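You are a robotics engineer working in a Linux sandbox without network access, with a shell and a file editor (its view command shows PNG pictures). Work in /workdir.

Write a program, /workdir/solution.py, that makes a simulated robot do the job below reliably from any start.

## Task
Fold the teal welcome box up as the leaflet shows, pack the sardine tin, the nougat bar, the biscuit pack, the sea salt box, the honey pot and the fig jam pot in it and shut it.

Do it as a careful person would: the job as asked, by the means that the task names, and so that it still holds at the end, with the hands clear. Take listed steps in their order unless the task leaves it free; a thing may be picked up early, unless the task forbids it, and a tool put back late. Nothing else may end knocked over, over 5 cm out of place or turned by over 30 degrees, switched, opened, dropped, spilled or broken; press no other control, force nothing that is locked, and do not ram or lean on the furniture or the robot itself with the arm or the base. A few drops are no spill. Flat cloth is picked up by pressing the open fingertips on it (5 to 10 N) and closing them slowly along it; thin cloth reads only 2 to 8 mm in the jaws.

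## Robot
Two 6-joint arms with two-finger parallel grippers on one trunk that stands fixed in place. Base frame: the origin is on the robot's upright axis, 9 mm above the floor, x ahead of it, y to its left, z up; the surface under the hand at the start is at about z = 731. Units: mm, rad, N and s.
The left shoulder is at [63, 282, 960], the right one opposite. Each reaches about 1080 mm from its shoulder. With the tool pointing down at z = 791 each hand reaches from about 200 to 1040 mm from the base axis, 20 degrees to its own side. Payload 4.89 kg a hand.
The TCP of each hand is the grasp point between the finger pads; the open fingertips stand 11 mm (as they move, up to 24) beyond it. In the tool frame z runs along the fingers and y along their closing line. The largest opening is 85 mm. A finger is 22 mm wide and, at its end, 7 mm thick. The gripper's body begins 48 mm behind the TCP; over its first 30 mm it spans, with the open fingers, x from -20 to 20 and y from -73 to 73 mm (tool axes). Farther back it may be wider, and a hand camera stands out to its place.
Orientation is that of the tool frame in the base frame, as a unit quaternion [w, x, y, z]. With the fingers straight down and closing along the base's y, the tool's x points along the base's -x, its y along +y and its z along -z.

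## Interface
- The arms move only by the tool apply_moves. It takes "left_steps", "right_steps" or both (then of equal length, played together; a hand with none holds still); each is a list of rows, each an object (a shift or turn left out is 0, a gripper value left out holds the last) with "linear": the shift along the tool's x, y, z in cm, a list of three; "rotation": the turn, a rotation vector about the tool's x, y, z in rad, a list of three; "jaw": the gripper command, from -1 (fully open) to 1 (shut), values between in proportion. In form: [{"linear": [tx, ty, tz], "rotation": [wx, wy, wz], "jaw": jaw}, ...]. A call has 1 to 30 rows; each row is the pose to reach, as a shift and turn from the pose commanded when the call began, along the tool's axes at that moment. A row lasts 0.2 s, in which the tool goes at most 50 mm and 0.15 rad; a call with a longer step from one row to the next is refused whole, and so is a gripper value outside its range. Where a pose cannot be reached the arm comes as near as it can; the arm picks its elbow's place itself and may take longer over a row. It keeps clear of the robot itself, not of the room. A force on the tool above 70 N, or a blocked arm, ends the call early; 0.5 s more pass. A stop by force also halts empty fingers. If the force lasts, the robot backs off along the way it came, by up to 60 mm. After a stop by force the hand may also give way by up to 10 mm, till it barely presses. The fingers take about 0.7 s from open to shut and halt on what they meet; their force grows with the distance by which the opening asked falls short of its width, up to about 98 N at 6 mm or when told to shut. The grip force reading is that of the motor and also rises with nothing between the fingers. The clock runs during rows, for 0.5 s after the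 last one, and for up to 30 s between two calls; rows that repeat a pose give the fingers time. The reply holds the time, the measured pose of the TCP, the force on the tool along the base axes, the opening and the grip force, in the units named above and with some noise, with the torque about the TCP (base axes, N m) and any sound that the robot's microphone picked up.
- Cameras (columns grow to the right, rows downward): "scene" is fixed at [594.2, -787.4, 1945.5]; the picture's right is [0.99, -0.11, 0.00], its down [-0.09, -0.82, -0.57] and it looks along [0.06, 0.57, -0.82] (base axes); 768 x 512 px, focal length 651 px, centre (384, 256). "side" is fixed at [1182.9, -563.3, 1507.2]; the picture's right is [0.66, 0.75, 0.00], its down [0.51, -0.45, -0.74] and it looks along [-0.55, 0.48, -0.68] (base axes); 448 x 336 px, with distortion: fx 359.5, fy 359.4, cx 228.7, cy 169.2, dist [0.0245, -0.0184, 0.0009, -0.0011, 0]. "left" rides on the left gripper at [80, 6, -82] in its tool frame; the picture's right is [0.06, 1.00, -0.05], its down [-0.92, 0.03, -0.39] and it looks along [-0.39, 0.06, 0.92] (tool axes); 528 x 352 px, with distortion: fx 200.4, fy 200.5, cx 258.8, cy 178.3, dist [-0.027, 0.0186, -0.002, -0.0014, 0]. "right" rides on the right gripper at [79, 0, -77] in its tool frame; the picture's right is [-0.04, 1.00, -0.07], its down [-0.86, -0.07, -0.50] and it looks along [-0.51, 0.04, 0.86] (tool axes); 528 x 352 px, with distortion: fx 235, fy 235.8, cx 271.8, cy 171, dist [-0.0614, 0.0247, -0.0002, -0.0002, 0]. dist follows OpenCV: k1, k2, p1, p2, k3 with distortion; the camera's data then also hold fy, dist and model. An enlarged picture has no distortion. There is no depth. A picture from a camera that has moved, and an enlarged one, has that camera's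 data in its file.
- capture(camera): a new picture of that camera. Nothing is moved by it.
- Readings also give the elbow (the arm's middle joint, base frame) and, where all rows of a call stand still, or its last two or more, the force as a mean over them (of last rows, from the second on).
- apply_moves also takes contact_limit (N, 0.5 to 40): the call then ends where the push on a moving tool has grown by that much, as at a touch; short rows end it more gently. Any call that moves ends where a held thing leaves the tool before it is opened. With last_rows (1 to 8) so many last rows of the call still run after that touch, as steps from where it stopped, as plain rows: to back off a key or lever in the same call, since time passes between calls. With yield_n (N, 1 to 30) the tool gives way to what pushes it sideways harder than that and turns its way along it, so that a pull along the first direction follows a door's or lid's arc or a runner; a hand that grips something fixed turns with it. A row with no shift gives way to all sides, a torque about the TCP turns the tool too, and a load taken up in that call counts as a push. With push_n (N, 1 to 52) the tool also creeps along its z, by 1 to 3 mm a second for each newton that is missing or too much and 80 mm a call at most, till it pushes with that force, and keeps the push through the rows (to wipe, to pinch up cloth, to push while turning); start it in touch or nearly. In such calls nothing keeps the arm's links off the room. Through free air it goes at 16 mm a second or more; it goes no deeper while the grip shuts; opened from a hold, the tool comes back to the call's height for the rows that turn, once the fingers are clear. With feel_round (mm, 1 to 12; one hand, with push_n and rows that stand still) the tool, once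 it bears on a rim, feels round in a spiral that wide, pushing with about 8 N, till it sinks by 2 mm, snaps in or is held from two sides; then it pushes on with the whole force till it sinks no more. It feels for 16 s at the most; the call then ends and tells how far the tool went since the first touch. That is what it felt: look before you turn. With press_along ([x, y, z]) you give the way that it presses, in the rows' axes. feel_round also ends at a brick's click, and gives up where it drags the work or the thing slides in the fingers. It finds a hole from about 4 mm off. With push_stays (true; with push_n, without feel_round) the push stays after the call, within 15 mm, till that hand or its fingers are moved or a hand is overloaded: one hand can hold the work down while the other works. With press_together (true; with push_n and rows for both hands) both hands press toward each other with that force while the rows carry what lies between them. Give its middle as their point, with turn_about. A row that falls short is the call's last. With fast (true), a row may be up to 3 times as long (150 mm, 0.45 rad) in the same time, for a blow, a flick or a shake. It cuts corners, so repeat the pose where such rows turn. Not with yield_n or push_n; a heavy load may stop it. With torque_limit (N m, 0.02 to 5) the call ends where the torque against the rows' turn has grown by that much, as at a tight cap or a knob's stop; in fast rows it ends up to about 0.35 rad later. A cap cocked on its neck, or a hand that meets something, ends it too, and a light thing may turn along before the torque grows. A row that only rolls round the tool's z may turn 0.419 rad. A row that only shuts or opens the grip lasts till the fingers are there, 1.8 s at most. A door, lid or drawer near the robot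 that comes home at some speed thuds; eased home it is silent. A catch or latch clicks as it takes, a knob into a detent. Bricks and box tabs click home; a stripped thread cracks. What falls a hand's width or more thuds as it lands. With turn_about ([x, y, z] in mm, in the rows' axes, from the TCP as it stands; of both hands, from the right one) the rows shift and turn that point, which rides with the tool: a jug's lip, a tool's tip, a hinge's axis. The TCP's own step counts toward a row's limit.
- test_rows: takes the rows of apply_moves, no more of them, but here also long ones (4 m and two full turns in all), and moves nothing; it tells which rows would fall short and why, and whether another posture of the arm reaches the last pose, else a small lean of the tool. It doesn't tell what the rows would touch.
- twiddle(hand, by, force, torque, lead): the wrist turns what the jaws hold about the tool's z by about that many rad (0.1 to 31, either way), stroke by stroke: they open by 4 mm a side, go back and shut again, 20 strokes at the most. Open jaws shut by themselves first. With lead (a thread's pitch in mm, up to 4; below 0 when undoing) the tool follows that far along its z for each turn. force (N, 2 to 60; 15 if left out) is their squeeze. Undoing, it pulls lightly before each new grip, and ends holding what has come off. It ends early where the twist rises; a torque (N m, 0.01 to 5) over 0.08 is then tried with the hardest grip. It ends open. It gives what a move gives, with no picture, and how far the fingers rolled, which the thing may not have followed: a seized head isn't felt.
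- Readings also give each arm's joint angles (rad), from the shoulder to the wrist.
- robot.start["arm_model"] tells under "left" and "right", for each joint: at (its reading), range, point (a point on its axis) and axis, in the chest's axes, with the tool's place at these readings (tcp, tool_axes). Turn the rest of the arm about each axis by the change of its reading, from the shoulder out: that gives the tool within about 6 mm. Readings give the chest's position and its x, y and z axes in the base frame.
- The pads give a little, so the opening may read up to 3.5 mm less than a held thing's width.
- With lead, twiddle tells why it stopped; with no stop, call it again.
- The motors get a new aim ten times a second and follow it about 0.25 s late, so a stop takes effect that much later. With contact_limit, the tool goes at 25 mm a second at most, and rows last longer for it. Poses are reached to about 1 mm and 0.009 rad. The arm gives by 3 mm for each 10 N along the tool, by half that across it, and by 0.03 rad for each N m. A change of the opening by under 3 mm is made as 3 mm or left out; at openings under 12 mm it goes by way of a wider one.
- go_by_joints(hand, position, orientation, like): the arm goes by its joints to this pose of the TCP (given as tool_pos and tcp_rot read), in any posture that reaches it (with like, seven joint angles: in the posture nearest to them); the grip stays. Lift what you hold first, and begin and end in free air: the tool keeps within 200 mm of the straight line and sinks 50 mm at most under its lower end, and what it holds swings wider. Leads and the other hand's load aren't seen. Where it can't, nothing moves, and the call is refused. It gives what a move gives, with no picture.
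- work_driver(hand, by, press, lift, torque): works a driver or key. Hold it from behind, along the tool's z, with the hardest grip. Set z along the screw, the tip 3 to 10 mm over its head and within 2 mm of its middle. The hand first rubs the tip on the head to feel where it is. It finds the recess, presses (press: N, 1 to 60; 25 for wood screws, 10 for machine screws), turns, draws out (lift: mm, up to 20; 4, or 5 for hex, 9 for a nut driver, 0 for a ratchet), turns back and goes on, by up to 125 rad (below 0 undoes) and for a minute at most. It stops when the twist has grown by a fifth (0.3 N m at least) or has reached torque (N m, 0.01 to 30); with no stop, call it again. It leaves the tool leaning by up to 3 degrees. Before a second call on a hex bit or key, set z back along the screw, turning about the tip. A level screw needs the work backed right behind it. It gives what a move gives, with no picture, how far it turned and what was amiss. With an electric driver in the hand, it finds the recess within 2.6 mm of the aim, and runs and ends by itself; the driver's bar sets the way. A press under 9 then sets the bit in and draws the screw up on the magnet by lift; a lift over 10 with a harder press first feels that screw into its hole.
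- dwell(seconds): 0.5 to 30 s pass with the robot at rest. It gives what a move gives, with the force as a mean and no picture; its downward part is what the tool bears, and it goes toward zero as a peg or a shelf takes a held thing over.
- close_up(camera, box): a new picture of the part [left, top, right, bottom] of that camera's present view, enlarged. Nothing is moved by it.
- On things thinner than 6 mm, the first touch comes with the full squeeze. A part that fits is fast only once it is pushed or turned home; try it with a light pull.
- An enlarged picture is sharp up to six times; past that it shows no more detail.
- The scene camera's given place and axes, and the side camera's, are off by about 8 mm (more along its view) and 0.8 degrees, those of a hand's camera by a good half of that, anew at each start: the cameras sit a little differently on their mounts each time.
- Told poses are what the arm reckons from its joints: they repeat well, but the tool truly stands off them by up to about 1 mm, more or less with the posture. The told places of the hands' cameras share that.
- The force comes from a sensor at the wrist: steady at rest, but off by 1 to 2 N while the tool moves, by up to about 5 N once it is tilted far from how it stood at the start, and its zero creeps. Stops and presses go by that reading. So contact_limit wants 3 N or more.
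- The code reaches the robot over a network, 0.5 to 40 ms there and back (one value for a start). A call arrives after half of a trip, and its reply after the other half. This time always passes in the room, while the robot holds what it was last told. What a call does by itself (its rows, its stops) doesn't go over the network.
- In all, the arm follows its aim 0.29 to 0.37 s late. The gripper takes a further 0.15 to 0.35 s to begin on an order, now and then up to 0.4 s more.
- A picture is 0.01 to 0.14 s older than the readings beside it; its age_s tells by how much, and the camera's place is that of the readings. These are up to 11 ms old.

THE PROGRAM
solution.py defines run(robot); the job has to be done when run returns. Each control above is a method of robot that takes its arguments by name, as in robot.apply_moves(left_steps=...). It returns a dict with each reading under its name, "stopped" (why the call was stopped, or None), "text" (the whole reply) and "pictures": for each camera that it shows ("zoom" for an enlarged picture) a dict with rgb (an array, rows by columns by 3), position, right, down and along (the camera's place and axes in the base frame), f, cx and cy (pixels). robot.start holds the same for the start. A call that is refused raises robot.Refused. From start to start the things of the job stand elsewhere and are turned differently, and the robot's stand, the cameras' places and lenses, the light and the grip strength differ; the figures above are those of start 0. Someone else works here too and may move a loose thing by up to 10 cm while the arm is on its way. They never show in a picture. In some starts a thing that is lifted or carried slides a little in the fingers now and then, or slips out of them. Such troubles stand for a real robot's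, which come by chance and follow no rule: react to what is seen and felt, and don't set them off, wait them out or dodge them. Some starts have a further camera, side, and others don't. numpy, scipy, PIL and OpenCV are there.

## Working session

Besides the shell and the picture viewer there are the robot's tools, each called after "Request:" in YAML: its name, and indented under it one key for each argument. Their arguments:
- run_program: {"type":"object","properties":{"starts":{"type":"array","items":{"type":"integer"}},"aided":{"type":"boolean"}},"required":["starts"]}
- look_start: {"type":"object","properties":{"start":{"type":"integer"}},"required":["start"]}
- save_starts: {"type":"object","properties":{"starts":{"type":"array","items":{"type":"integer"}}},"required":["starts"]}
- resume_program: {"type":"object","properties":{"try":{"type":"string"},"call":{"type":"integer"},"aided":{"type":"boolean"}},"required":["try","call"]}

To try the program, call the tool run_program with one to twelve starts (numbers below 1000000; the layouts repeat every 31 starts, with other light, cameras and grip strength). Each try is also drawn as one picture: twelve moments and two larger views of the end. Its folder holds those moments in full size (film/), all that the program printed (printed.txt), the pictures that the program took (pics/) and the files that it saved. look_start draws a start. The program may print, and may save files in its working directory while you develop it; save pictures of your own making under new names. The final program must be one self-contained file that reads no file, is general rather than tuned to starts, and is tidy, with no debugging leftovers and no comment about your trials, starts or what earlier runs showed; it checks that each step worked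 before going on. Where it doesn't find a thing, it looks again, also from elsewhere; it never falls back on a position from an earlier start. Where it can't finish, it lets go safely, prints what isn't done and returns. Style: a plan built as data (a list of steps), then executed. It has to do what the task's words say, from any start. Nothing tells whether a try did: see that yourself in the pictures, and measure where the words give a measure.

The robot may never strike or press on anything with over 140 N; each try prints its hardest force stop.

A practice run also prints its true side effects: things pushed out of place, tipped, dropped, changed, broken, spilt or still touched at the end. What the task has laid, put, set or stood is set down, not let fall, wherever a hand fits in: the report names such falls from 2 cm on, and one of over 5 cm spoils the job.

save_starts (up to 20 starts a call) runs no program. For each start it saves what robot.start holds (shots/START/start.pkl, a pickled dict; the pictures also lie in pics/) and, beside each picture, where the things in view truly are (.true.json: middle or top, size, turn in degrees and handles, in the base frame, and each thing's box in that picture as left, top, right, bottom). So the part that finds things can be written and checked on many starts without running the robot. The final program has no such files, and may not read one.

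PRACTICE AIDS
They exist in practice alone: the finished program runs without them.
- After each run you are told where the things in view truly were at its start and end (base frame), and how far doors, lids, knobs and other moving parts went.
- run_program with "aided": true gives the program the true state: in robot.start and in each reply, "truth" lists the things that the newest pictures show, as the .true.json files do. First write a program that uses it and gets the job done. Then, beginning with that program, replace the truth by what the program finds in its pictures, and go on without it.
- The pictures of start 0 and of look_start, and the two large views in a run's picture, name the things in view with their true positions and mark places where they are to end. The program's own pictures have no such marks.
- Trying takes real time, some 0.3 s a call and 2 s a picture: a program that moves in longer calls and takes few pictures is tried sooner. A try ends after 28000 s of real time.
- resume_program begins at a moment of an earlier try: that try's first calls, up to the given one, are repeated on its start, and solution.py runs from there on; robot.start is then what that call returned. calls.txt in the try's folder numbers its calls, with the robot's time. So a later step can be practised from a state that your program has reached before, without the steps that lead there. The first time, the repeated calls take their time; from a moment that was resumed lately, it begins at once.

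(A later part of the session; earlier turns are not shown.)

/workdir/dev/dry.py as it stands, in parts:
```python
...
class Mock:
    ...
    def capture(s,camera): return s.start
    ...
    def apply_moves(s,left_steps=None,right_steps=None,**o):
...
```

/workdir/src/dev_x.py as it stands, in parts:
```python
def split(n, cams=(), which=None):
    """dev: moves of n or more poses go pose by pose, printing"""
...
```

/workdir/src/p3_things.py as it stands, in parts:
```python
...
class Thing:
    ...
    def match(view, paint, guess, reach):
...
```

Request:
run_program:
  starts: [0,29,19,5,22,16,24,8]
  aided: true

```text
start 0: the program ran to its end; ended at 265 s after 140 calls; force stops 1, the hardest at 77 N; side effects: welcome box is still touched; welcome box front is still touched; welcome box inner is still touched; welcome box roll is still touched; picture: runs/057_start0/film.png
truly, at the start (base frame, mm): teal welcome box middle [733.0, 115.0, 733.0], turned -147.0 degrees; sardine tin middle [670.0, 377.0, 743.0], turned -80.0 degrees; teal welcome box inside top [734.0, 113.0, 734.0], turned -147.0 degrees; nougat bar middle [782.0, -407.0, 742.0], turned 5.0 degrees; biscuit pack middle [744.0, -329.0, 745.0], turned 122.0 degrees; sea salt box middle [598.0, 366.0, 748.0], turned -25.0 degrees; honey pot middle [649.0, 533.0, 749.0], turned 168.0 degrees; fig jam pot middle [857.0, -305.0, 749.0], turned -38.0 degrees; teal welcome box inner wall middle [642.0, 254.0, 733.0], turned to -0.0 degrees (shut 90.0, open 0.0); teal welcome box wall top middle [657.0, 231.0, 733.0], turned to -0.0 degrees (shut 90.0, open 0.0); teal welcome box front wall middle [672.0, 208.0, 733.0], turned to -0.0 degrees (shut 90.0, open 0.0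); teal welcome box left front ear middle [773.0, 275.0, 733.0], turned to -0.0 degrees (shut 90.0, open 0.0); teal welcome box right front ear middle [570.0, 142.0, 733.0], turned to -0.0 degrees (shut 90.0, open 0.0); teal welcome box right lid wing middle [762.0, -130.0, 733.0], turned to 0.0 degrees (shut 90.0, open 0.0); teal welcome box left side middle [835.0, 181.0, 733.0], turned to 0.0 degrees (shut 90.0, open 0.0); teal welcome box right back ear middle [693.0, -44.0, 733.0], turned to 0.0 degrees (shut 90.0, open 0.0)
truly, at the end (base frame, mm): teal welcome box middle [601.0, 346.0, 1018.0], turned -177.0 degrees; sardine tin middle [670.0, 377.0, 743.0], turned -80.0 degrees; teal welcome box inside top [601.0, 344.0, 1018.0], turned -177.0 degrees; nougat bar middle [782.0, -407.0, 742.0], turned 5.0 degrees; biscuit pack middle [744.0, -329.0, 745.0], turned 122.0 degrees; sea salt box middle [598.0, 366.0, 748.0], turned -25.0 degrees; honey pot middle [649.0, 533.0, 749.0], turned 168.0 degrees; fig jam pot middle [857.0, -305.0, 749.0], turned -38.0 degrees; teal welcome box front wall middle [592.0, 420.0, 1101.0], turned to 4.3 degrees (shut 90.0, open 0.0); teal welcome box inner wall middle [591.0, 416.0, 1118.0], turned to 148.1 degrees (shut 90.0, open 0.0); teal welcome box wall top middle [590.0, 437.0, 1122.0], turned to -4.1 degrees (shut 90.0, open 0.0); teal welcome box right front ear middle [526.0, 381.0, 1094.0], turned to 85.5 degrees (shut 90.0, open 0.0); teal welcome box left front ear middle [662.0, 389.0, 1102.0], turned to 85.2 degrees (shut 90.0, open 0.0); teal welcome box right side middle [504.0, 322.0, 1029.0], turned to 87.2 degrees (shut 90.0, open 0.0); teal welcome box left side middle [698.0, 333.0, 1041.0], turned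 to 87.7 degrees (shut 90.0, open 0.0); teal welcome box back wall middle [610.0, 278.0, 932.0], turned to -20.4 degrees (shut 90.0, open 0.0)
truly, parts that move: teal welcome box inner wall turns from 90 (shut) to 0 (open) degrees: -0 at the start, -0 to 148.1 on the way, 148.1 at the end; teal welcome box wall top turns from 90 (shut) to 0 (open) degrees: -0 at the start, -4.1 to 98.6 on the way, -4.1 at the end; teal welcome box front wall turns from 90 (shut) to 0 (open) degrees: -0 at the start, -0 to 90.6 on the way, 4.3 at the end; teal welcome box left front ear turns from 90 (shut) to 0 (open) degrees: -0 at the start, -57.5 to 113.3 on the way, 85.2 at the end; teal welcome box right front ear turns from 90 (shut) to 0 (open) degrees: -0 at the start, -60.4 to 112.8 on the way, 85.5 at the end; teal welcome box right lid wing turns from 90 (shut) to 0 (open) degrees: 0 at the start, 0 to 0 on the way, 0 at the end; teal welcome box left side turns from 90 (shut) to 0 (open) degrees: 0 at the start, 0 to 155.7 on the way, 87.7 at the end; teal welcome box right back ear turns from 90 (shut) to 0 (open) degrees: 0 at the start, -60.4 to 0 on the way, -32.5 at the end
Trying again: stopped in row 4 (right hand): the force on the tool passed its limit at 77 N (the readings are from after the stop); the commanded pose is now the measured one.
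Trying again: the box is not seen clearly.
Stopped: the box is not seen clearly. Not done: roll the inner wall over the ears; turn the far back ear in; turn the near back ear in; raise the back wall; take the lid up; fold the far wing in; fold the near wing in; fold the flap; pack the sardine tin; pack the nougat bar; pack the biscuit pack; pack the sea salt box; pack the honey pot; pack the fig jam pot; shut the lid; leave the box clear of the table's edge.

start 29: the program ran to its end; ended at 409 s after 219 calls; force stops 0; side effects: none; picture: runs/057_start29/film.png
truly, at the start (base frame, mm): teal welcome box middle [826.0, -82.0, 741.0], turned 136.0 degrees; sardine tin middle [749.0, -461.0, 750.0], turned 32.0 degrees; teal welcome box inside top [824.0, -83.0, 742.0], turned 136.0 degrees; nougat bar middle [659.0, -557.0, 751.0], turned 23.0 degrees; biscuit pack middle [801.0, 197.0, 755.0], turned 145.0 degrees; sea salt box middle [861.0, 263.0, 755.0], turned -89.0 degrees; honey pot middle [1051.0, 257.0, 758.0], turned 176.0 degrees; fig jam pot middle [750.0, -650.0, 758.0], turned 122.0 degrees; teal welcome box lid flap middle [604.0, -311.0, 741.0], turned to 0.0 degrees (shut 90.0, open 0.0); teal welcome box right lid wing middle [592.0, -163.0, 741.0], turned to 0.0 degrees (shut 90.0, open 0.0); teal welcome box lid middle [674.0, -238.0, 741.0], turned to 0.0 degrees (shut 90.0, open 0.0); teal welcome box left lid wing middle [752.0, -317.0, 741.0], turned to 0.0 degrees (shut 90.0, open 0.0); teal welcome box right back ear middle [662.0, -77.0, 741.0], turned to 0.0 degrees (shut 90.0, open 0.0); teal welcome box right side middle [739.0, 2.0, 741.0], turned to 0.0 degrees (shut 90.0, open 0.0); teal welcome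 box back wall middle [748.0, -162.0, 741.0], turned to -0.0 degrees (shut 90.0, open 0.0); teal welcome box right front ear middle [817.0, 83.0, 741.0], turned to -0.0 degrees (shut 90.0, open 0.0)
truly, at the end (base frame, mm): teal welcome box middle [767.0, -52.0, 741.0], turned 164.0 degrees; sardine tin middle [749.0, -461.0, 750.0], turned 32.0 degrees; teal welcome box inside top [766.0, -54.0, 742.0], turned 164.0 degrees; nougat bar middle [659.0, -557.0, 751.0], turned 23.0 degrees; biscuit pack middle [786.0, 227.0, 755.0], turned 165.0 degrees; sea salt box middle [861.0, 263.0, 755.0], turned -89.0 degrees; honey pot middle [1051.0, 257.0, 758.0], turned 176.0 degrees; fig jam pot middle [750.0, -650.0, 758.0], turned 122.0 degrees; teal welcome box lid flap middle [676.0, -358.0, 741.0], turned to 0.0 degrees (shut 90.0, open 0.0); teal welcome box right lid wing middle [598.0, -232.0, 741.0], turned to 0.0 degrees (shut 90.0, open 0.0); teal welcome box lid middle [705.0, -261.0, 741.0], turned to -0.0 degrees (shut 90.0, open 0.0); teal welcome box left lid wing middle [810.0, -295.0, 741.0], turned to 0.0 degrees (shut 90.0, open 0.0); teal welcome box right back ear middle [630.0, -124.0, 765.0], turned to -27.5 degrees (shut 90.0, open 0.0)
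truly, parts that move: teal welcome box lid flap turns from 90 (shut) to 0 (open) degrees: 0 at the start, 0 to 0 on the way, 0 at the end; teal welcome box right lid wing turns from 90 (shut) to 0 (open) degrees: 0 at the start, 0 to 0 on the way, 0 at the end; teal welcome box lid turns from 90 (shut) to 0 (open) degrees: 0 at the start, 0 to 0 on the way, -0 at the end; teal welcome box left lid wing turns from 90 (shut) to 0 (open) degrees: 0 at the start, 0 to 0 on the way, 0 at the end; teal welcome box right back ear turns from 90 (shut) to 0 (open) degrees: 0 at the start, -49.9 to 0 on the way, -27.5 at the end; teal welcome box right side turns from 90 (shut) to 0 (open) degrees: 0 at the start, 0 to 153.3 on the way, 87 at the end; teal welcome box back wall turns from 90 (shut) to 0 (open) degrees: -0 at the start, -0 to -0 on the way, 0 at the end; teal welcome box right front ear turns from 90 (shut) to 0 (open) degrees: -0 at the start, -49.9 to 112.7 on the way, 85.1 at the end
Trying again: the inner wall's tabs did not click home.
Trying again: the finger does not slide over the inner wall's edge.
Stopped: the finger does not slide over the inner wall's edge. Not done: roll the inner wall over the ears; turn the far back ear in; turn the near back ear in; raise the back wall; take the lid up; fold the far wing in; fold the near wing in; fold the flap; pack the sardine tin; pack the nougat bar; pack the biscuit pack; pack the sea salt box; pack the honey pot; pack the fig jam pot; shut the lid; leave the box clear of the table's edge.

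start 19: the program ran to its end; ended at 449 s after 219 calls; force stops 0; side effects: welcome box flap is still touched; picture: runs/057_start19/film.png
truly, at the start (base frame, mm): teal welcome box middle [816.0, -23.0, 741.0], turned 178.0 degrees; sardine tin middle [754.0, -429.0, 750.0], turned 56.0 degrees; teal welcome box inside top [816.0, -25.0, 743.0], turned 178.0 degrees; nougat bar middle [852.0, 351.0, 751.0], turned -97.0 degrees; biscuit pack middle [971.0, -387.0, 754.0], turned -66.0 degrees; sea salt box middle [784.0, 457.0, 758.0], turned -87.0 degrees; honey pot middle [1078.0, -278.0, 758.0], turned 135.0 degrees; fig jam pot middle [912.0, 477.0, 758.0], turned -153.0 degrees; teal welcome box right lid wing middle [697.0, -240.0, 741.0], turned to 0.0 degrees (shut 90.0, open 0.0); teal welcome box right back ear middle [691.0, -130.0, 741.0], turned to 0.0 degrees (shut 90.0, open 0.0); teal welcome box lid flap middle [804.0, -342.0, 741.0], turned to 0.0 degrees (shut 90.0, open 0.0); teal welcome box lid middle [808.0, -241.0, 741.0], turned to 0.0 degrees (shut 90.0, open 0.0); teal welcome box back wall middle [812.0, -135.0, 741.0], turned to -0.0 degrees (shut 90.0, open 0.0); teal welcome box right side middle [695.0, -19.0, 741.0], turned to 0.0 degrees (shut 90.0, open 0.0); teal welcome box right front ear middle [699.0, 93.0, 741.0], turned to -0.0 degrees (shut 90.0, open 0.0); teal welcome box left lid wing middle [919.0, -248.0, 741.0], turned to 0.0 degrees (shut 90.0, open 0.0)
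truly, at the end (base frame, mm): teal welcome box middle [558.0, -357.0, 771.0], turned 180.0 degrees; sardine tin middle [754.0, -429.0, 750.0], turned 56.0 degrees; teal welcome box inside top [559.0, -357.0, 773.0], turned 180.0 degrees; nougat bar middle [852.0, 351.0, 751.0], turned -97.0 degrees; biscuit pack middle [971.0, -387.0, 754.0], turned -66.0 degrees; sea salt box middle [784.0, 457.0, 758.0], turned -87.0 degrees; honey pot middle [1078.0, -278.0, 758.0], turned 135.0 degrees; fig jam pot middle [912.0, 477.0, 758.0], turned -153.0 degrees; teal welcome box lid flap middle [600.0, -402.0, 1073.0], turned to -2.5 degrees (shut 90.0, open 0.0); teal welcome box lid middle [586.0, -405.0, 972.0], turned to 6.3 degrees (shut 90.0, open 0.0); teal welcome box right lid wing middle [494.0, -386.0, 988.0], turned to 84.8 degrees (shut 90.0, open 0.0); teal welcome box left lid wing middle [678.0, -386.0, 962.0], turned to 89.6 degrees (shut 90.0, open 0.0); teal welcome box back wall middle [572.0, -406.0, 867.0], turned to 29.1 degrees (shut 90.0, open 0.0); teal welcome box right back ear middle [501.0, -383.0, 865.0], turned to 84.9 degrees (shut 90.0, open 0.0); teal welcome box left back ear middle [639.0, -383.0, 845.0], turned to 86.8 degrees (shut 90.0, open 0.0); teal welcome box right side middle [464.0, -337.0, 798.0], turned to 88.7 degrees (shut 90.0, open 0.0)
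truly, parts that move: teal welcome box right lid wing turns from 90 (shut) to 0 (open) degrees: 0 at the start, 0 to 103.4 on the way, 84.8 at the end; teal welcome box right back ear turns from 90 (shut) to 0 (open) degrees: 0 at the start, -63.3 to 115.3 on the way, 84.9 at the end; teal welcome box lid flap turns from 90 (shut) to 0 (open) degrees: 0 at the start, -2.5 to 2.3 on the way, -2.5 at the end; teal welcome box lid turns from 90 (shut) to 0 (open) degrees: 0 at the start, -1.1 to 29.6 on the way, 6.3 at the end; teal welcome box back wall turns from 90 (shut) to 0 (open) degrees: -0 at the start, -0 to 66 on the way, 29.1 at the end; teal welcome box right side turns from 90 (shut) to 0 (open) degrees: 0 at the start, 0 to 157.4 on the way, 88.7 at the end; teal welcome box right front ear turns from 90 (shut) to 0 (open) degrees: -0 at the start, -63.4 to 111.5 on the way, 89.9 at the end; teal welcome box left lid wing turns from 90 (shut) to 0 (open) degrees: 0 at the start, 0 to 109.5 on the way, 89.6 at the end
Stopped: the box is not seen clearly. Not done: fold the flap; pack the sardine tin; pack the nougat bar; pack the biscuit pack; pack the sea salt box; pack the honey pot; pack the fig jam pot; shut the lid; leave the box clear of the table's edge.

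start 5: the program ran to its end; ended at 298 s after 156 calls; force stops 0; side effects: none; picture: runs/057_start5/film.png
truly, at the start (base frame, mm): teal welcome box middle [798.0, 41.0, 742.0], turned 169.0 degrees; sardine tin middle [810.0, -365.0, 753.0], turned -141.0 degrees; teal welcome box inside top [797.0, 39.0, 744.0], turned 169.0 degrees; nougat bar middle [700.0, -348.0, 752.0], turned -55.0 degrees; biscuit pack middle [795.0, -507.0, 755.0], turned -29.0 degrees; sea salt box middle [732.0, 326.0, 759.0], turned -52.0 degrees; honey pot middle [947.0, 237.0, 761.0], turned 71.0 degrees; fig jam pot middle [739.0, 406.0, 761.0], turned 61.0 degrees; teal welcome box right lid wing middle [646.0, -153.0, 742.0], turned to 0.0 degrees (shut 90.0, open 0.0); teal welcome box lid flap middle [735.0, -272.0, 742.0], turned to 0.0 degrees (shut 90.0, open 0.0); teal welcome box lid middle [755.0, -172.0, 742.0], turned to 0.0 degrees (shut 90.0, open 0.0); teal welcome box right back ear middle [657.0, -44.0, 742.0], turned to 0.0 degrees (shut 90.0, open 0.0); teal welcome box back wall middle [776.0, -68.0, 742.0], turned to -0.0 degrees (shut 90.0, open 0.0); teal welcome box left lid wing middle [863.0, -197.0, 742.0], turned to 0.0 degrees (shut 90.0, open 0.0); teal welcome box right front ear middle [701.0, 175.0, 742.0], turned to -0.0 degrees (shut 90.0, open 0.0); teal welcome box right side middle [679.0, 65.0, 742.0], turned to 0.0 degrees (shut 90.0, open 0.0)
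truly, at the end (base frame, mm): teal welcome box middle [859.0, 117.0, 742.0], turned 152.0 degrees; sardine tin middle [810.0, -365.0, 753.0], turned -141.0 degrees; teal welcome box inside top [859.0, 115.0, 744.0], turned 152.0 degrees; nougat bar middle [700.0, -348.0, 752.0], turned -55.0 degrees; biscuit pack middle [795.0, -507.0, 755.0], turned -29.0 degrees; sea salt box middle [732.0, 326.0, 759.0], turned -52.0 degrees; honey pot middle [947.0, 237.0, 761.0], turned 71.0 degrees; fig jam pot middle [739.0, 406.0, 761.0], turned 61.0 degrees; teal welcome box lid flap middle [712.0, -165.0, 757.0], turned to 1.3 degrees (shut 90.0, open 0.0)
truly, parts that move: teal welcome box right lid wing turns from 90 (shut) to 0 (open) degrees: 0 at the start, 0 to 0.6 on the way, 0.6 at the end; teal welcome box lid flap turns from 90 (shut) to 0 (open) degrees: 0 at the start, 0 to 1.3 on the way, 1.3 at the end; teal welcome box lid turns from 90 (shut) to 0 (open) degrees: 0 at the start, -0.5 to 5.3 on the way, -0.5 at the end; teal welcome box right back ear turns from 90 (shut) to 0 (open) degrees: 0 at the start, -59.7 to 0 on the way, -31.8 at the end; teal welcome box back wall turns from 90 (shut) to 0 (open) degrees: -0 at the start, -0.1 to 19.3 on the way, 3.8 at the end; teal welcome box left lid wing turns from 90 (shut) to 0 (open) degrees: 0 at the start, 0 to 0 on the way, 0 at the end; teal welcome box right front ear turns from 90 (shut) to 0 (open) degrees: -0 at the start, -59.8 to 112.6 on the way, 85.1 at the end; teal welcome box right side turns from 90 (shut) to 0 (open) degrees: 0 at the start, 0 to 156.2 on the way, 90.5 at the end
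Trying again: the inner wall's tabs did not click home.
Trying again: the box is not seen clearly.
Stopped: the box is not seen clearly. Not done: roll the inner wall over the ears; turn the far back ear in; turn the near back ear in; raise the back wall; take the lid up; fold the far wing in; fold the near wing in; fold the flap; pack the sardine tin; pack the nougat bar; pack the biscuit pack; pack the sea salt box; pack the honey pot; pack the fig jam pot; shut the lid; leave the box clear of the table's edge.

start 22: the program ran to its end; ended at 354 s after 187 calls; force stops 1, the hardest at 97 N; side effects: none; picture: runs/057_start22/film.png
truly, at the start (base frame, mm): teal welcome box middle [816.0, -71.0, 744.0], turned 154.0 degrees; sardine tin middle [879.0, -403.0, 753.0], turned -174.0 degrees; teal welcome box inside top [815.0, -72.0, 745.0], turned 154.0 degrees; nougat bar middle [862.0, 201.0, 754.0], turned -107.0 degrees; biscuit pack middle [846.0, -617.0, 757.0], turned 32.0 degrees; sea salt box middle [753.0, 232.0, 760.0], turned 8.0 degrees; honey pot middle [831.0, 361.0, 761.0], turned 23.0 degrees; fig jam pot middle [772.0, -512.0, 761.0], turned -26.0 degrees; teal welcome box lid flap middle [678.0, -358.0, 744.0], turned to 0.0 degrees (shut 90.0, open 0.0); teal welcome box right lid wing middle [621.0, -221.0, 744.0], turned to 0.0 degrees (shut 90.0, open 0.0); teal welcome box lid middle [722.0, -266.0, 744.0], turned to 0.0 degrees (shut 90.0, open 0.0); teal welcome box left lid wing middle [821.0, -317.0, 744.0], turned to 0.0 degrees (shut 90.0, open 0.0); teal welcome box back wall middle [768.0, -171.0, 744.0], turned to -0.0 degrees (shut 90.0, open 0.0); teal welcome box right back ear middle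 [659.0, -118.0, 744.0], turned to 0.0 degrees (shut 90.0, open 0.0); teal welcome box left back ear middle [877.0, -223.0, 744.0], turned to 0.0 degrees (shut 90.0, open 0.0)
truly, at the end (base frame, mm): teal welcome box middle [761.0, -61.0, 744.0], turned 166.0 degrees; sardine tin middle [879.0, -403.0, 753.0], turned -174.0 degrees; teal welcome box inside top [760.0, -63.0, 746.0], turned 166.0 degrees; nougat bar middle [862.0, 201.0, 754.0], turned -107.0 degrees; biscuit pack middle [846.0, -617.0, 757.0], turned 32.0 degrees; sea salt box middle [753.0, 232.0, 760.0], turned 8.0 degrees; honey pot middle [831.0, 361.0, 761.0], turned 23.0 degrees; fig jam pot middle [772.0, -512.0, 761.0], turned -26.0 degrees; teal welcome box lid flap middle [684.0, -371.0, 744.0], turned to 0.0 degrees (shut 90.0, open 0.0); teal welcome box right lid wing middle [600.0, -248.0, 744.0], turned to 0.0 degrees (shut 90.0, open 0.0); teal welcome box lid middle [709.0, -272.0, 744.0], turned to -0.0 degrees (shut 90.0, open 0.0); teal welcome box right back ear middle [626.0, -138.0, 768.0], turned to -32.1 degrees (shut 90.0, open 0.0); teal welcome box left lid wing middle [816.0, -302.0, 744.0], turned to 0.0 degrees (shut 90.0, open 0.0)
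truly, parts that move: teal welcome box lid flap turns from 90 (shut) to 0 (open) degrees: 0 at the start, 0 to 0 on the way, 0 at the end; teal welcome box right lid wing turns from 90 (shut) to 0 (open) degrees: 0 at the start, 0 to 0 on the way, 0 at the end; teal welcome box lid turns from 90 (shut) to 0 (open) degrees: 0 at the start, -0.4 to 0 on the way, -0 at the end; teal welcome box left lid wing turns from 90 (shut) to 0 (open) degrees: 0 at the start, 0 to 0 on the way, 0 at the end; teal welcome box back wall turns from 90 (shut) to 0 (open) degrees: -0 at the start, -0 to 0.6 on the way, 0 at the end; teal welcome box right back ear turns from 90 (shut) to 0 (open) degrees: 0 at the start, -69.6 to 0 on the way, -32.1 at the end; teal welcome box left back ear turns from 90 (shut) to 0 (open) degrees: 0 at the start, -68.5 to 0.2 on the way, -32.4 at the end; teal welcome box right side turns from 90 (shut) to 0 (open) degrees: 0 at the start, 0 to 158.5 on the way, 86.8 at the end
Trying again: the inner wall's tabs did not click home.
Trying again: stopped in row 5 (right hand): the force on the tool passed its limit at 97 N (the readings are from after the stop); the commanded pose is now the measured one.
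Stopped: the finger does not slide over the inner wall's edge. Not done: roll the inner wall over the ears; turn the far back ear in; turn the near back ear in; raise the back wall; take the lid up; fold the far wing in; fold the near wing in; fold the flap; pack the sardine tin; pack the nougat bar; pack the biscuit pack; pack the sea salt box; pack the honey pot; pack the fig jam pot; shut the lid; leave the box clear of the table's edge.

start 16: the program ran to its end; ended at 787 s after 407 calls; force stops 0; side effects: welcome nougat broken; picture: runs/057_start16/film.png
truly, at the start (base frame, mm): teal welcome box middle [736.0, -135.0, 736.0], turned 176.0 degrees; sardine tin middle [601.0, -516.0, 746.0], turned -57.0 degrees; teal welcome box inside top [736.0, -136.0, 738.0], turned 176.0 degrees; nougat bar middle [803.0, 115.0, 747.0], turned -80.0 degrees; biscuit pack middle [680.0, 99.0, 750.0], turned -136.0 degrees; sea salt box middle [625.0, -715.0, 751.0], turned 103.0 degrees; honey pot middle [674.0, 240.0, 752.0], turned -146.0 degrees; fig jam pot middle [797.0, -654.0, 752.0], turned -18.0 degrees; teal welcome box right front ear middle [624.0, -14.0, 736.0], turned to -0.0 degrees (shut 90.0, open 0.0); teal welcome box inner wall middle [749.0, 31.0, 736.0], turned to -0.0 degrees (shut 90.0, open 0.0); teal welcome box wall top middle [747.0, 4.0, 736.0], turned to -0.0 degrees (shut 90.0, open 0.0); teal welcome box front wall middle [745.0, -24.0, 736.0], turned to -0.0 degrees (shut 90.0, open 0.0); teal welcome box right side middle [616.0, -126.0, 736.0], turned to 0.0 degrees (shut 90.0, open 0.0); teal welcome box right lid wing middle [609.0, -346.0, 736.0], turned to 0.0 degrees (shut 90.0, open 0.0); teal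 welcome box left front ear middle [865.0, -31.0, 736.0], turned to -0.0 degrees (shut 90.0, open 0.0); teal welcome box lid flap middle [713.0, -453.0, 736.0], turned to 0.0 degrees (shut 90.0, open 0.0)
truly, at the end (base frame, mm): teal welcome box middle [711.0, -139.0, 736.0], turned 180.0 degrees; sardine tin middle [754.0, -107.0, 749.0], turned 0.0 degrees; teal welcome box inside top [711.0, -140.0, 738.0], turned 180.0 degrees; nougat bar middle [816.0, 189.0, 747.0], turned -80.0 degrees; biscuit pack middle [665.0, 128.0, 750.0], turned -161.0 degrees; sea salt box middle [625.0, -715.0, 751.0], turned 103.0 degrees; honey pot middle [674.0, 240.0, 752.0], turned -146.0 degrees; fig jam pot middle [797.0, -654.0, 752.0], turned -18.0 degrees; teal welcome box lid flap middle [710.0, -407.0, 864.0], turned to 58.5 degrees (shut 90.0, open 0.0); teal welcome box right lid wing middle [616.0, -331.0, 817.0], turned to 84.4 degrees (shut 90.0, open 0.0); teal welcome box lid middle [710.0, -339.0, 800.0], turned to 9.6 degrees (shut 90.0, open 0.0); teal welcome box left lid wing middle [804.0, -332.0, 817.0], turned to 85.2 degrees (shut 90.0, open 0.0); teal welcome box right back ear middle [641.0, -225.0, 761.0], turned to 83.1 degrees (shut 90.0, open 0.0); teal welcome box back wall middle [711.0, -248.0, 746.0], turned to 23.1 degrees (shut 90.0, open 0.0); teal welcome box left back ear middle [780.0, -225.0, 761.0], turned to 84.7 degrees (shut 90.0, open 0.0); teal welcome box right side middle [614.0, -138.0, 761.0], turned to 88.8 degrees (shut 90.0, open 0.0)
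truly, parts that move: teal welcome box right front ear turns from 90 (shut) to 0 (open) degrees: -0 at the start, -65.2 to 114.2 on the way, 89.6 at the end; teal welcome box inner wall turns from 90 (shut) to 0 (open) degrees: -0 at the start, -0 to 105.6 on the way, 98 at the end; teal welcome box wall top turns from 90 (shut) to 0 (open) degrees: -0 at the start, -0 to 98.6 on the way, 81.1 at the end; teal welcome box front wall turns from 90 (shut) to 0 (open) degrees: -0 at the start, -0 to 90.7 on the way, 89.5 at the end; teal welcome box right side turns from 90 (shut) to 0 (open) degrees: 0 at the start, 0 to 157.7 on the way, 88.8 at the end; teal welcome box right lid wing turns from 90 (shut) to 0 (open) degrees: 0 at the start, 0 to 85.4 on the way, 84.4 at the end; teal welcome box left front ear turns from 90 (shut) to 0 (open) degrees: -0 at the start, -60.5 to 113.6 on the way, 89.6 at the end; teal welcome box lid flap turns from 90 (shut) to 0 (open) degrees: 0 at the start, -0.9 to 116.9 on the way, 58.5 at the end
Trying again: the nougat bar could not be gripped.
Trying again: the nougat bar could not be gripped.
Trying again: the nougat bar could not be gripped.
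Stopped: the nougat bar could not be gripped. Not done: pack the nougat bar; pack the biscuit pack; pack the sea salt box; pack the honey pot; pack the fig jam pot; shut the lid; leave the box clear of the table's edge.

start 24: the program ran to its end; ended at 533 s after 301 calls; force stops 1, the hardest at 71 N; side effects: welcome nougat broken; welcome biscuits broken; welcome box front is still touched; welcome box roll is still touched; welcome box inner is still touched; picture: runs/057_start24/film.png
truly, at the start (base frame, mm): teal welcome box middle [814.0, 162.0, 748.0], turned 176.0 degrees; sardine tin middle [811.0, 483.0, 757.0], turned 103.0 degrees; teal welcome box inside top [814.0, 160.0, 749.0], turned 176.0 degrees; nougat bar middle [813.0, -259.0, 757.0], turned 79.0 degrees; biscuit pack middle [704.0, -193.0, 761.0], turned -22.0 degrees; sea salt box middle [901.0, 437.0, 763.0], turned -5.0 degrees; honey pot middle [711.0, -373.0, 764.0], turned -128.0 degrees; fig jam pot middle [916.0, 529.0, 764.0], turned 157.0 degrees; teal welcome box right lid wing middle [688.0, -51.0, 748.0], turned to 0.0 degrees (shut 90.0, open 0.0); teal welcome box lid flap middle [793.0, -156.0, 748.0], turned to 0.0 degrees (shut 90.0, open 0.0); teal welcome box right back ear middle [686.0, 59.0, 748.0], turned to 0.0 degrees (shut 90.0, open 0.0); teal welcome box lid middle [799.0, -55.0, 748.0], turned to 0.0 degrees (shut 90.0, open 0.0); teal welcome box back wall middle [806.0, 51.0, 748.0], turned to -0.0 degrees (shut 90.0, open 0.0); teal welcome box right side middle [693.0, 170.0, 748.0], turned to 0.0 degrees (shut 90.0, open 0.0); teal welcome box left lid wing middle [910.0, -65.0, 748.0], turned to 0.0 degrees (shut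 90.0, open 0.0); teal welcome box left back ear middle [927.0, 43.0, 748.0], turned to 0.0 degrees (shut 90.0, open 0.0)
truly, at the end (base frame, mm): teal welcome box middle [602.0, 356.0, 1032.0], turned -177.0 degrees; sardine tin middle [811.0, 483.0, 757.0], turned 103.0 degrees; teal welcome box inside top [602.0, 354.0, 1033.0], turned -177.0 degrees; nougat bar middle [823.0, -268.0, 757.0], turned 11.0 degrees; biscuit pack middle [674.0, -208.0, 761.0], turned -71.0 degrees; sea salt box middle [901.0, 437.0, 763.0], turned -5.0 degrees; honey pot middle [711.0, -373.0, 764.0], turned -128.0 degrees; fig jam pot middle [916.0, 529.0, 764.0], turned 157.0 degrees; teal welcome box inner wall middle [595.0, 415.0, 1132.0], turned to 130.9 degrees (shut 90.0, open 0.0); teal welcome box front wall middle [595.0, 430.0, 1110.0], turned to 39.5 degrees (shut 90.0, open 0.0); teal welcome box wall top middle [594.0, 436.0, 1137.0], turned to -8.7 degrees (shut 90.0, open 0.0); teal welcome box right front ear middle [529.0, 404.0, 1102.0], turned to 86.1 degrees (shut 90.0, open 0.0); teal welcome box left front ear middle [664.0, 412.0, 1107.0], turned to 85.9 degrees (shut 90.0, open 0.0); teal welcome box right side middle [506.0, 336.0, 1049.0], turned to 89.6 degrees (shut 90.0, open 0.0); teal welcome box left side middle [699.0, 347.0, 1055.0], turned to 89.7 degrees (shut 90.0, open 0.0); teal welcome box back wall middle [609.0, 276.0, 958.0], turned to -22.1 degrees (shut 90.0, open 0.0)
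truly, parts that move: teal welcome box right lid wing turns from 90 (shut) to 0 (open) degrees: 0 at the start, 0 to 0.1 on the way, 0.1 at the end; teal welcome box lid flap turns from 90 (shut) to 0 (open) degrees: 0 at the start, 0 to 0 on the way, -0 at the end; teal welcome box right back ear turns from 90 (shut) to 0 (open) degrees: 0 at the start, -63.4 to 0 on the way, -32.9 at the end; teal welcome box lid turns from 90 (shut) to 0 (open) degrees: 0 at the start, -4.1 to 22.3 on the way, 12.3 at the end; teal welcome box back wall turns from 90 (shut) to 0 (open) degrees: -0 at the start, -45.4 to 3.6 on the way, -22.1 at the end; teal welcome box right side turns from 90 (shut) to 0 (open) degrees: 0 at the start, 0 to 157.4 on the way, 89.6 at the end; teal welcome box left lid wing turns from 90 (shut) to 0 (open) degrees: 0 at the start, 0 to 0 on the way, 0 at the end; teal welcome box left back ear turns from 90 (shut) to 0 (open) degrees: 0 at the start, -57.3 to 0 on the way, -31.6 at the end
Trying again: stopped in row 4 (right hand): the force on the tool passed its limit at 71 N (the readings are from after the stop); the commanded pose is now the measured one.
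Trying again: the box is not seen clearly.
Stopped: the box is not seen clearly. Not done: roll the inner wall over the ears; turn the far back ear in; turn the near back ear in; raise the back wall; take the lid up; fold the far wing in; fold the near wing in; fold the flap; pack the sardine tin; pack the nougat bar; pack the biscuit pack; pack the sea salt box; pack the honey pot; pack the fig jam pot; shut the lid; leave the box clear of the table's edge.

start 8: the program ran to its end; ended at 495 s after 261 calls; force stops 0; side effects: none; picture: runs/057_start8/film.png
truly, at the start (base frame, mm): teal welcome box middle [766.0, 94.0, 743.0], turned 165.0 degrees; sardine tin middle [1032.0, 308.0, 753.0], turned -3.0 degrees; teal welcome box inside top [766.0, 92.0, 744.0], turned 165.0 degrees; nougat bar middle [881.0, -466.0, 752.0], turned 13.0 degrees; biscuit pack middle [845.0, 335.0, 757.0], turned 149.0 degrees; sea salt box middle [922.0, -155.0, 758.0], turned 169.0 degrees; honey pot middle [795.0, 427.0, 759.0], turned -42.0 degrees; fig jam pot middle [652.0, -294.0, 759.0], turned -98.0 degrees; teal welcome box lid flap middle [686.0, -214.0, 743.0], turned to 0.0 degrees (shut 90.0, open 0.0); teal welcome box right front ear middle [678.0, 233.0, 743.0], turned to -0.0 degrees (shut 90.0, open 0.0); teal welcome box inner wall middle [808.0, 255.0, 743.0], turned to -0.0 degrees (shut 90.0, open 0.0); teal welcome box wall top middle [801.0, 229.0, 743.0], turned to -0.0 degrees (shut 90.0, open 0.0); teal welcome box lid middle [711.0, -116.0, 743.0], turned to -0.0 degrees (shut 90.0, open 0.0); teal welcome box front wall middle [794.0, 202.0, 743.0], turned to -0.0 degrees (shut 90.0, open 0.0); teal welcome box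 right lid wing middle [603.0, -91.0, 743.0], turned to 0.0 degrees (shut 90.0, open 0.0); teal welcome box left lid wing middle [818.0, -147.0, 743.0], turned to 0.0 degrees (shut 90.0, open 0.0)
truly, at the end (base frame, mm): teal welcome box middle [757.0, 179.0, 743.0], turned 173.0 degrees; sardine tin middle [1032.0, 308.0, 753.0], turned -3.0 degrees; teal welcome box inside top [757.0, 177.0, 744.0], turned 173.0 degrees; nougat bar middle [881.0, -466.0, 752.0], turned 13.0 degrees; biscuit pack middle [893.0, 321.0, 757.0], turned 173.0 degrees; sea salt box middle [922.0, -155.0, 758.0], turned 169.0 degrees; honey pot middle [795.0, 427.0, 759.0], turned -42.0 degrees; fig jam pot middle [652.0, -294.0, 759.0], turned -98.0 degrees; teal welcome box right front ear middle [700.0, 270.0, 767.0], turned to 89.6 degrees (shut 90.0, open 0.0); teal welcome box wall top middle [767.0, 262.0, 792.0], turned to 81.0 degrees (shut 90.0, open 0.0); teal welcome box lid flap middle [725.0, -86.0, 888.0], turned to 1.4 degrees (shut 90.0, open 0.0); teal welcome box front wall middle [767.0, 265.0, 767.0], turned to 89.5 degrees (shut 90.0, open 0.0); teal welcome box right side middle [661.0, 190.0, 767.0], turned to 89.9 degrees (shut 90.0, open 0.0); teal welcome box inner wall middle [766.0, 258.0, 769.0], turned to 98.1 degrees (shut 90.0, open 0.0); teal welcome box left front ear middle [834.0, 254.0, 768.0], turned to 89.6 degrees (shut 90.0, open 0.0)
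truly, parts that move: teal welcome box lid flap turns from 90 (shut) to 0 (open) degrees: 0 at the start, -2.8 to 2.9 on the way, 1.4 at the end; teal welcome box right front ear turns from 90 (shut) to 0 (open) degrees: -0 at the start, -75.6 to 113.2 on the way, 89.6 at the end; teal welcome box inner wall turns from 90 (shut) to 0 (open) degrees: -0 at the start, -0 to 108.2 on the way, 98.1 at the end; teal welcome box wall top turns from 90 (shut) to 0 (open) degrees: -0 at the start, -0 to 97.6 on the way, 81 at the end; teal welcome box lid turns from 90 (shut) to 0 (open) degrees: -0 at the start, -0.1 to 21.6 on the way, 12.8 at the end; teal welcome box front wall turns from 90 (shut) to 0 (open) degrees: -0 at the start, -0 to 90.6 on the way, 89.5 at the end; teal welcome box right lid wing turns from 90 (shut) to 0 (open) degrees: 0 at the start, 0 to 101.2 on the way, 86.3 at the end; teal welcome box left lid wing turns from 90 (shut) to 0 (open) degrees: 0 at the start, 0 to 104.9 on the way, 86.2 at the end
Stopped: the box is not seen clearly. Not done: fold the flap; pack the sardine tin; pack the nougat bar; pack the biscuit pack; pack the sea salt box; pack the honey pot; pack the fig jam pot; shut the lid; leave the box clear of the table's edge.
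```

```bash
cd /workdir; cat > dev/sq.py <<'E'
import re,sys
for d in sys.argv[1:]:
    print(d); seq=[];tag=''
    for l in list(open(f'/workdir/runs/{d}/full.txt'))+['STEP x x']:
        if l.startswith('STEP'):
            if seq: print(tag,' '.join(seq)[:900])
            seq=[];tag=l.split()[2][:6] if 'pack' in l or 'make_room' in l else '';prev=None;continue
        m=re.match(r'\s+c(\d+) t\d+ (\w) \[([^]]*)\].* w([\d.]+)/(\d+)',l)
        if m and tag:
            z=float(m[3].split()[2]); c=int(m[1])
            if z<28 and 15<float(m[4])<56: seq.append(('c%d:'%c if not seq or int(m[5]) else '')+('!' if prev and c-prev==2 else '')+m[4]+('/'+m[5] if int(m[5]) else ''))
            prev=c
E
python3 dev/sq.py 057_start24 057_start16 057_start8 057_start29
```

```text
057_start24
after c30:44.8 49.9 44.2 48.6 42.9 48.0 41.9 46.7 c38:41.3/1 47.4 41.3 45.1 !40.0 44.8 38.7 44.2 38.1 42.9 c49:37.1/1 41.9 c51:37.1/4 41.6 !35.2 40.0 c56:34.6/2 40.3 c58:34.6/4 38.7 c60:33.9/5 38.7 c63:!32.6/1 37.8 c65:32.3/4 37.1 c67:32.3/5 37.1 c71:31.7/2 36.5 c74:!30.7/4 35.5 c77:!30.4/2 35.2 c80:!30.1/4 34.6 c83:!29.4/6 33.9 c86:!28.8/7 c90:28.8/6 33.6 37.1 41.9 35.8 41.3 35.2 40.0 33.9 39.0 c108:33.6/1 38.4 c110:33.3/4 38.1 c112:33.3/5 37.8 !31.7 36.8 30.7 35.5 29.4 34.9 28.8 33.9 !27.2 32.0 25.9 31.4 c128:25.6/3 30.4 c130:25.6/4 30.4 !24.0 29.1 c135:23.7/2 28.5 c137:23.7/4 28.5 c140:!22.7/1 27.5 c142:22.4/4 27.2 30.4 26.2 47.4 26.2 31.4 25.3 30.4 24.3 29.1 23.0 28.5 22.4 27.2 c172:21.8/1 25.6 c174:21.1/7 c178:21.1/8 25.6
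057_start16
after c32:47.1 52.1 46.0 51.3 45.2 50.2 44.1 49.0 43.3 47.9 42.2 47.1 c44:41.4/3 46.4 c46:41.0/4 46.0 c48:41.0/6 45.6 c50:40.3/15 c54:40.3/15 46.0
sardin c269:52.1 50.9 55.9 50.2 54.7 48.6 54.0 47.9 52.8 46.7 52.1 c281:46.7/3 51.3 c283:46.7/7 c290:46.7/7 52.4
nougat c308:55.9 35.3 39.9 33.8 39.1 33.1 38.0 31.9 37.2 c317:31.2/1 37.2 31.2 36.5 !30.4 35.3 29.3 34.6 28.5 33.1 27.4 32.3 26.2 31.2 !25.1 30.0 23.9 29.3 23.2 28.1 c339:22.8/3 27.7 !20.9 25.8 c344:20.5/3 25.1 c346:20.5/6 24.7 55.9
057_start8
after c32:46.1 50.8 44.9 50.0 44.0 48.8 42.8 47.9 42.0 47.3 c42:41.7/1 46.4 c45:!41.7/3 46.4 c47:41.1/5 44.9 c49:41.1/5 44.9 c51:40.8/8 c55:40.8/7 45.6
057_start29
after c29:50.3 55.4 49.1 54.2 48.4 53.0 47.2 52.3 46.4 51.1 c39:46.0/2 50.7 c41:45.6/4 49.1 c43:45.2/8 c47:45.2/7 50.7
```

```bash
cd /workdir; cat src/dev_x.py | head -5; cat > solution.py <<'E'
def run(robot):
    def jaw(g, n=4):
        r = robot.apply_moves(left_steps=[{"jaw": 1 - 2 * g / 85}] * n)
        return r
    print([ (t['name'], t['size']) for t in robot.capture(camera='left').get('truth', []) if 'bisc' in t['name']])
    g = 42.0
    for stroke in (3.05, 8, 3.05):
        out = []
        for i in range(22):
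            o = jaw(g + stroke + 0.25, 3)
            if stroke < 4: pass
            r = jaw(g)
            out.append('%.2f:%.1f/%.1f' % (g, r['left_width'], r['left_grasp_force']))
            if r['stopped'] or o['stopped']:
                out.append(str(o['stopped']) + str(r['stopped'])); out.append([l for l in r['text'].split('\n') if l.startswith('heard')]); g -= 1; break
            g -= 0.25
        print(stroke, *out)
E
```

```text
def split(n, cams=(), which=None):
    """dev: moves of n or more poses go pose by pose, printing"""
    def move(s, hand, *poses, **k):
        if len(poses) < n: return s.move_together({hand: poses}, **k)
```

Request:
resume_program:
  try: "057_start24"
  call: 29
  aided: true

```text
start 24: the program ran to its end; ended at 166 s after 61 calls; force stops 0; side effects: welcome biscuits broken; the hand isn't clear of welcome biscuits; picture: runs/058_start24/film.png
truly, at the start (base frame, mm): teal welcome box middle [814.0, 162.0, 748.0], turned 176.0 degrees; sardine tin middle [811.0, 483.0, 757.0], turned 103.0 degrees; teal welcome box inside top [814.0, 160.0, 749.0], turned 176.0 degrees; nougat bar middle [813.0, -259.0, 757.0], turned 79.0 degrees; biscuit pack middle [704.0, -193.0, 761.0], turned -22.0 degrees; sea salt box middle [901.0, 437.0, 763.0], turned -5.0 degrees; honey pot middle [711.0, -373.0, 764.0], turned -128.0 degrees; fig jam pot middle [916.0, 529.0, 764.0], turned 157.0 degrees; teal welcome box right lid wing middle [688.0, -51.0, 748.0], turned to 0.0 degrees (shut 90.0, open 0.0); teal welcome box lid flap middle [793.0, -156.0, 748.0], turned to 0.0 degrees (shut 90.0, open 0.0); teal welcome box right back ear middle [686.0, 59.0, 748.0], turned to 0.0 degrees (shut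 90.0, open 0.0); teal welcome box lid middle [799.0, -55.0, 748.0], turned to 0.0 degrees (shut 90.0, open 0.0); teal welcome box back wall middle [806.0, 51.0, 748.0], turned to -0.0 degrees (shut 90.0, open 0.0); teal welcome box right side middle [693.0, 170.0, 748.0], turned to 0.0 degrees (shut 90.0, open 0.0); teal welcome box left lid wing middle [910.0, -65.0, 748.0], turned to 0.0 degrees (shut 90.0, open 0.0); teal welcome box left back ear middle [927.0, 43.0, 748.0], turned to 0.0 degrees (shut 90.0, open 0.0)
truly, at the end (base frame, mm): teal welcome box middle [814.0, 162.0, 748.0], turned 176.0 degrees; sardine tin middle [811.0, 483.0, 757.0], turned 103.0 degrees; teal welcome box inside top [814.0, 160.0, 749.0], turned 176.0 degrees; nougat bar middle [813.0, -259.0, 757.0], turned 79.0 degrees; biscuit pack middle [704.0, -193.0, 761.0], turned -22.0 degrees; sea salt box middle [901.0, 437.0, 763.0], turned -5.0 degrees; honey pot middle [711.0, -373.0, 764.0], turned -128.0 degrees; fig jam pot middle [916.0, 529.0, 764.0], turned 157.0 degrees; teal welcome box lid flap middle [793.0, -156.0, 748.0], turned to -0.0 degrees (shut 90.0, open 0.0); teal welcome box right lid wing middle [688.0, -51.0, 748.0], turned to 0.0 degrees (shut 90.0, open 0.0); teal welcome box lid middle [799.0, -55.0, 748.0], turned to -0.0 degrees (shut 90.0, open 0.0); teal welcome box left lid wing middle [910.0, -65.0, 748.0], turned to 0.0 degrees (shut 90.0, open 0.0); teal welcome box right back ear middle [686.0, 59.0, 748.0], turned to 0.0 degrees (shut 90.0, open 0.0); teal welcome box back wall middle [806.0, 51.0, 748.0], turned to 0.0 degrees (shut 90.0, open 0.0); teal welcome box left back ear middle [927.0, 43.0, 748.0], turned to 0.0 degrees (shut 90.0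, open 0.0); teal welcome box right side middle [693.0, 170.0, 748.0], turned to 0.0 degrees (shut 90.0, open 0.0)
truly, parts that move: teal welcome box right lid wing turns from 90 (shut) to 0 (open) degrees: 0 at the start, 0 to 0 on the way, 0 at the end; teal welcome box lid flap turns from 90 (shut) to 0 (open) degrees: 0 at the start, 0 to 0 on the way, -0 at the end; teal welcome box right back ear turns from 90 (shut) to 0 (open) degrees: 0 at the start, 0 to 0 on the way, 0 at the end; teal welcome box lid turns from 90 (shut) to 0 (open) degrees: 0 at the start, 0 to 0 on the way, -0 at the end; teal welcome box back wall turns from 90 (shut) to 0 (open) degrees: -0 at the start, -0 to -0 on the way, 0 at the end; teal welcome box right side turns from 90 (shut) to 0 (open) degrees: 0 at the start, 0 to 0 on the way, 0 at the end; teal welcome box left lid wing turns from 90 (shut) to 0 (open) degrees: 0 at the start, 0 to 0 on the way, 0 at the end; teal welcome box left back ear turns from 90 (shut) to 0 (open) degrees: 0 at the start, 0 to 0 on the way, 0 at the end
[('biscuit pack', [62.0, 41.0, 29.0])]
3.05 42.00:41.9/0.1 41.75:41.9/0.1 41.50:41.9/0.1 41.25:41.3/0.9 41.00:41.3/1.4 40.75:41.3/0.1 40.50:40.6/2.5 40.25:41.3/1.7 40.00:40.6/3.9 39.75:40.6/4.7 39.50:40.6/5.1 39.25:39.7/0.1 Nonestopped in row 4 (left hand): the held thing left the tool; the commanded pose is now the measured one ['heard: crack']
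8 38.25:38.7/0.1 38.00:37.8/0.0 37.75:37.8/0.0 37.50:37.8/0.1 37.25:37.8/0.0 37.00:37.1/1.4 36.75:37.1/0.8 36.50:36.8/3.4 36.25:37.1/2.0 36.00:36.8/3.8 35.75:36.8/4.8 35.50:36.8/5.2 35.25:44.2/2.0 Nonestopped in row 4 (left hand): the held thing left the tool; the commanded pose is now the measured one []
3.05 34.25:34.6/2.5 34.00:34.6/0.5 33.75:34.6/4.0 33.50:34.6/2.0 33.25:33.3/0.1 Nonestopped in row 4 (left hand): the held thing left the tool; the commanded pose is now the measured one []
```

```bash
cd /workdir; cat > solution.py <<'E'
def run(robot):
    def jaw(g, n=4):
        return robot.apply_moves(left_steps=[{"jaw": 1 - 2 * g / 85}] * n)
    f = lambda r: '%.1f/%.1f' % (r['left_width'], r['left_grasp_force']) + ('!' if r['stopped'] else '') + ('C' if 'crack' in r['text'] else '')
    for g in (41.5, 41.0, 40.75, 40.5, 40.25, 40.25, 40.0, 39.75, 38.7):
        jaw(g + 5, 3); out = [f(jaw(g))] + [f(robot.dwell(seconds=0.5 + 0.03 * i)) for i in range(5)]
        z0 = robot.dwell(seconds=0.5)['left_wrist_force'][2]
        out += ['up', f(robot.apply_moves(left_steps=[{"linear": [0, 0, -0.4]}] * 2))]
        r = robot.dwell(seconds=0.5); out += [f(r), 'dFz %.2f' % (r['left_wrist_force'][2] - z0)]
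        out += ['down', f(robot.apply_moves(left_steps=[{"linear": [0, 0, 0.4]}] * 2))]
        print(g, *out)
E
```

```text
(no output)
```

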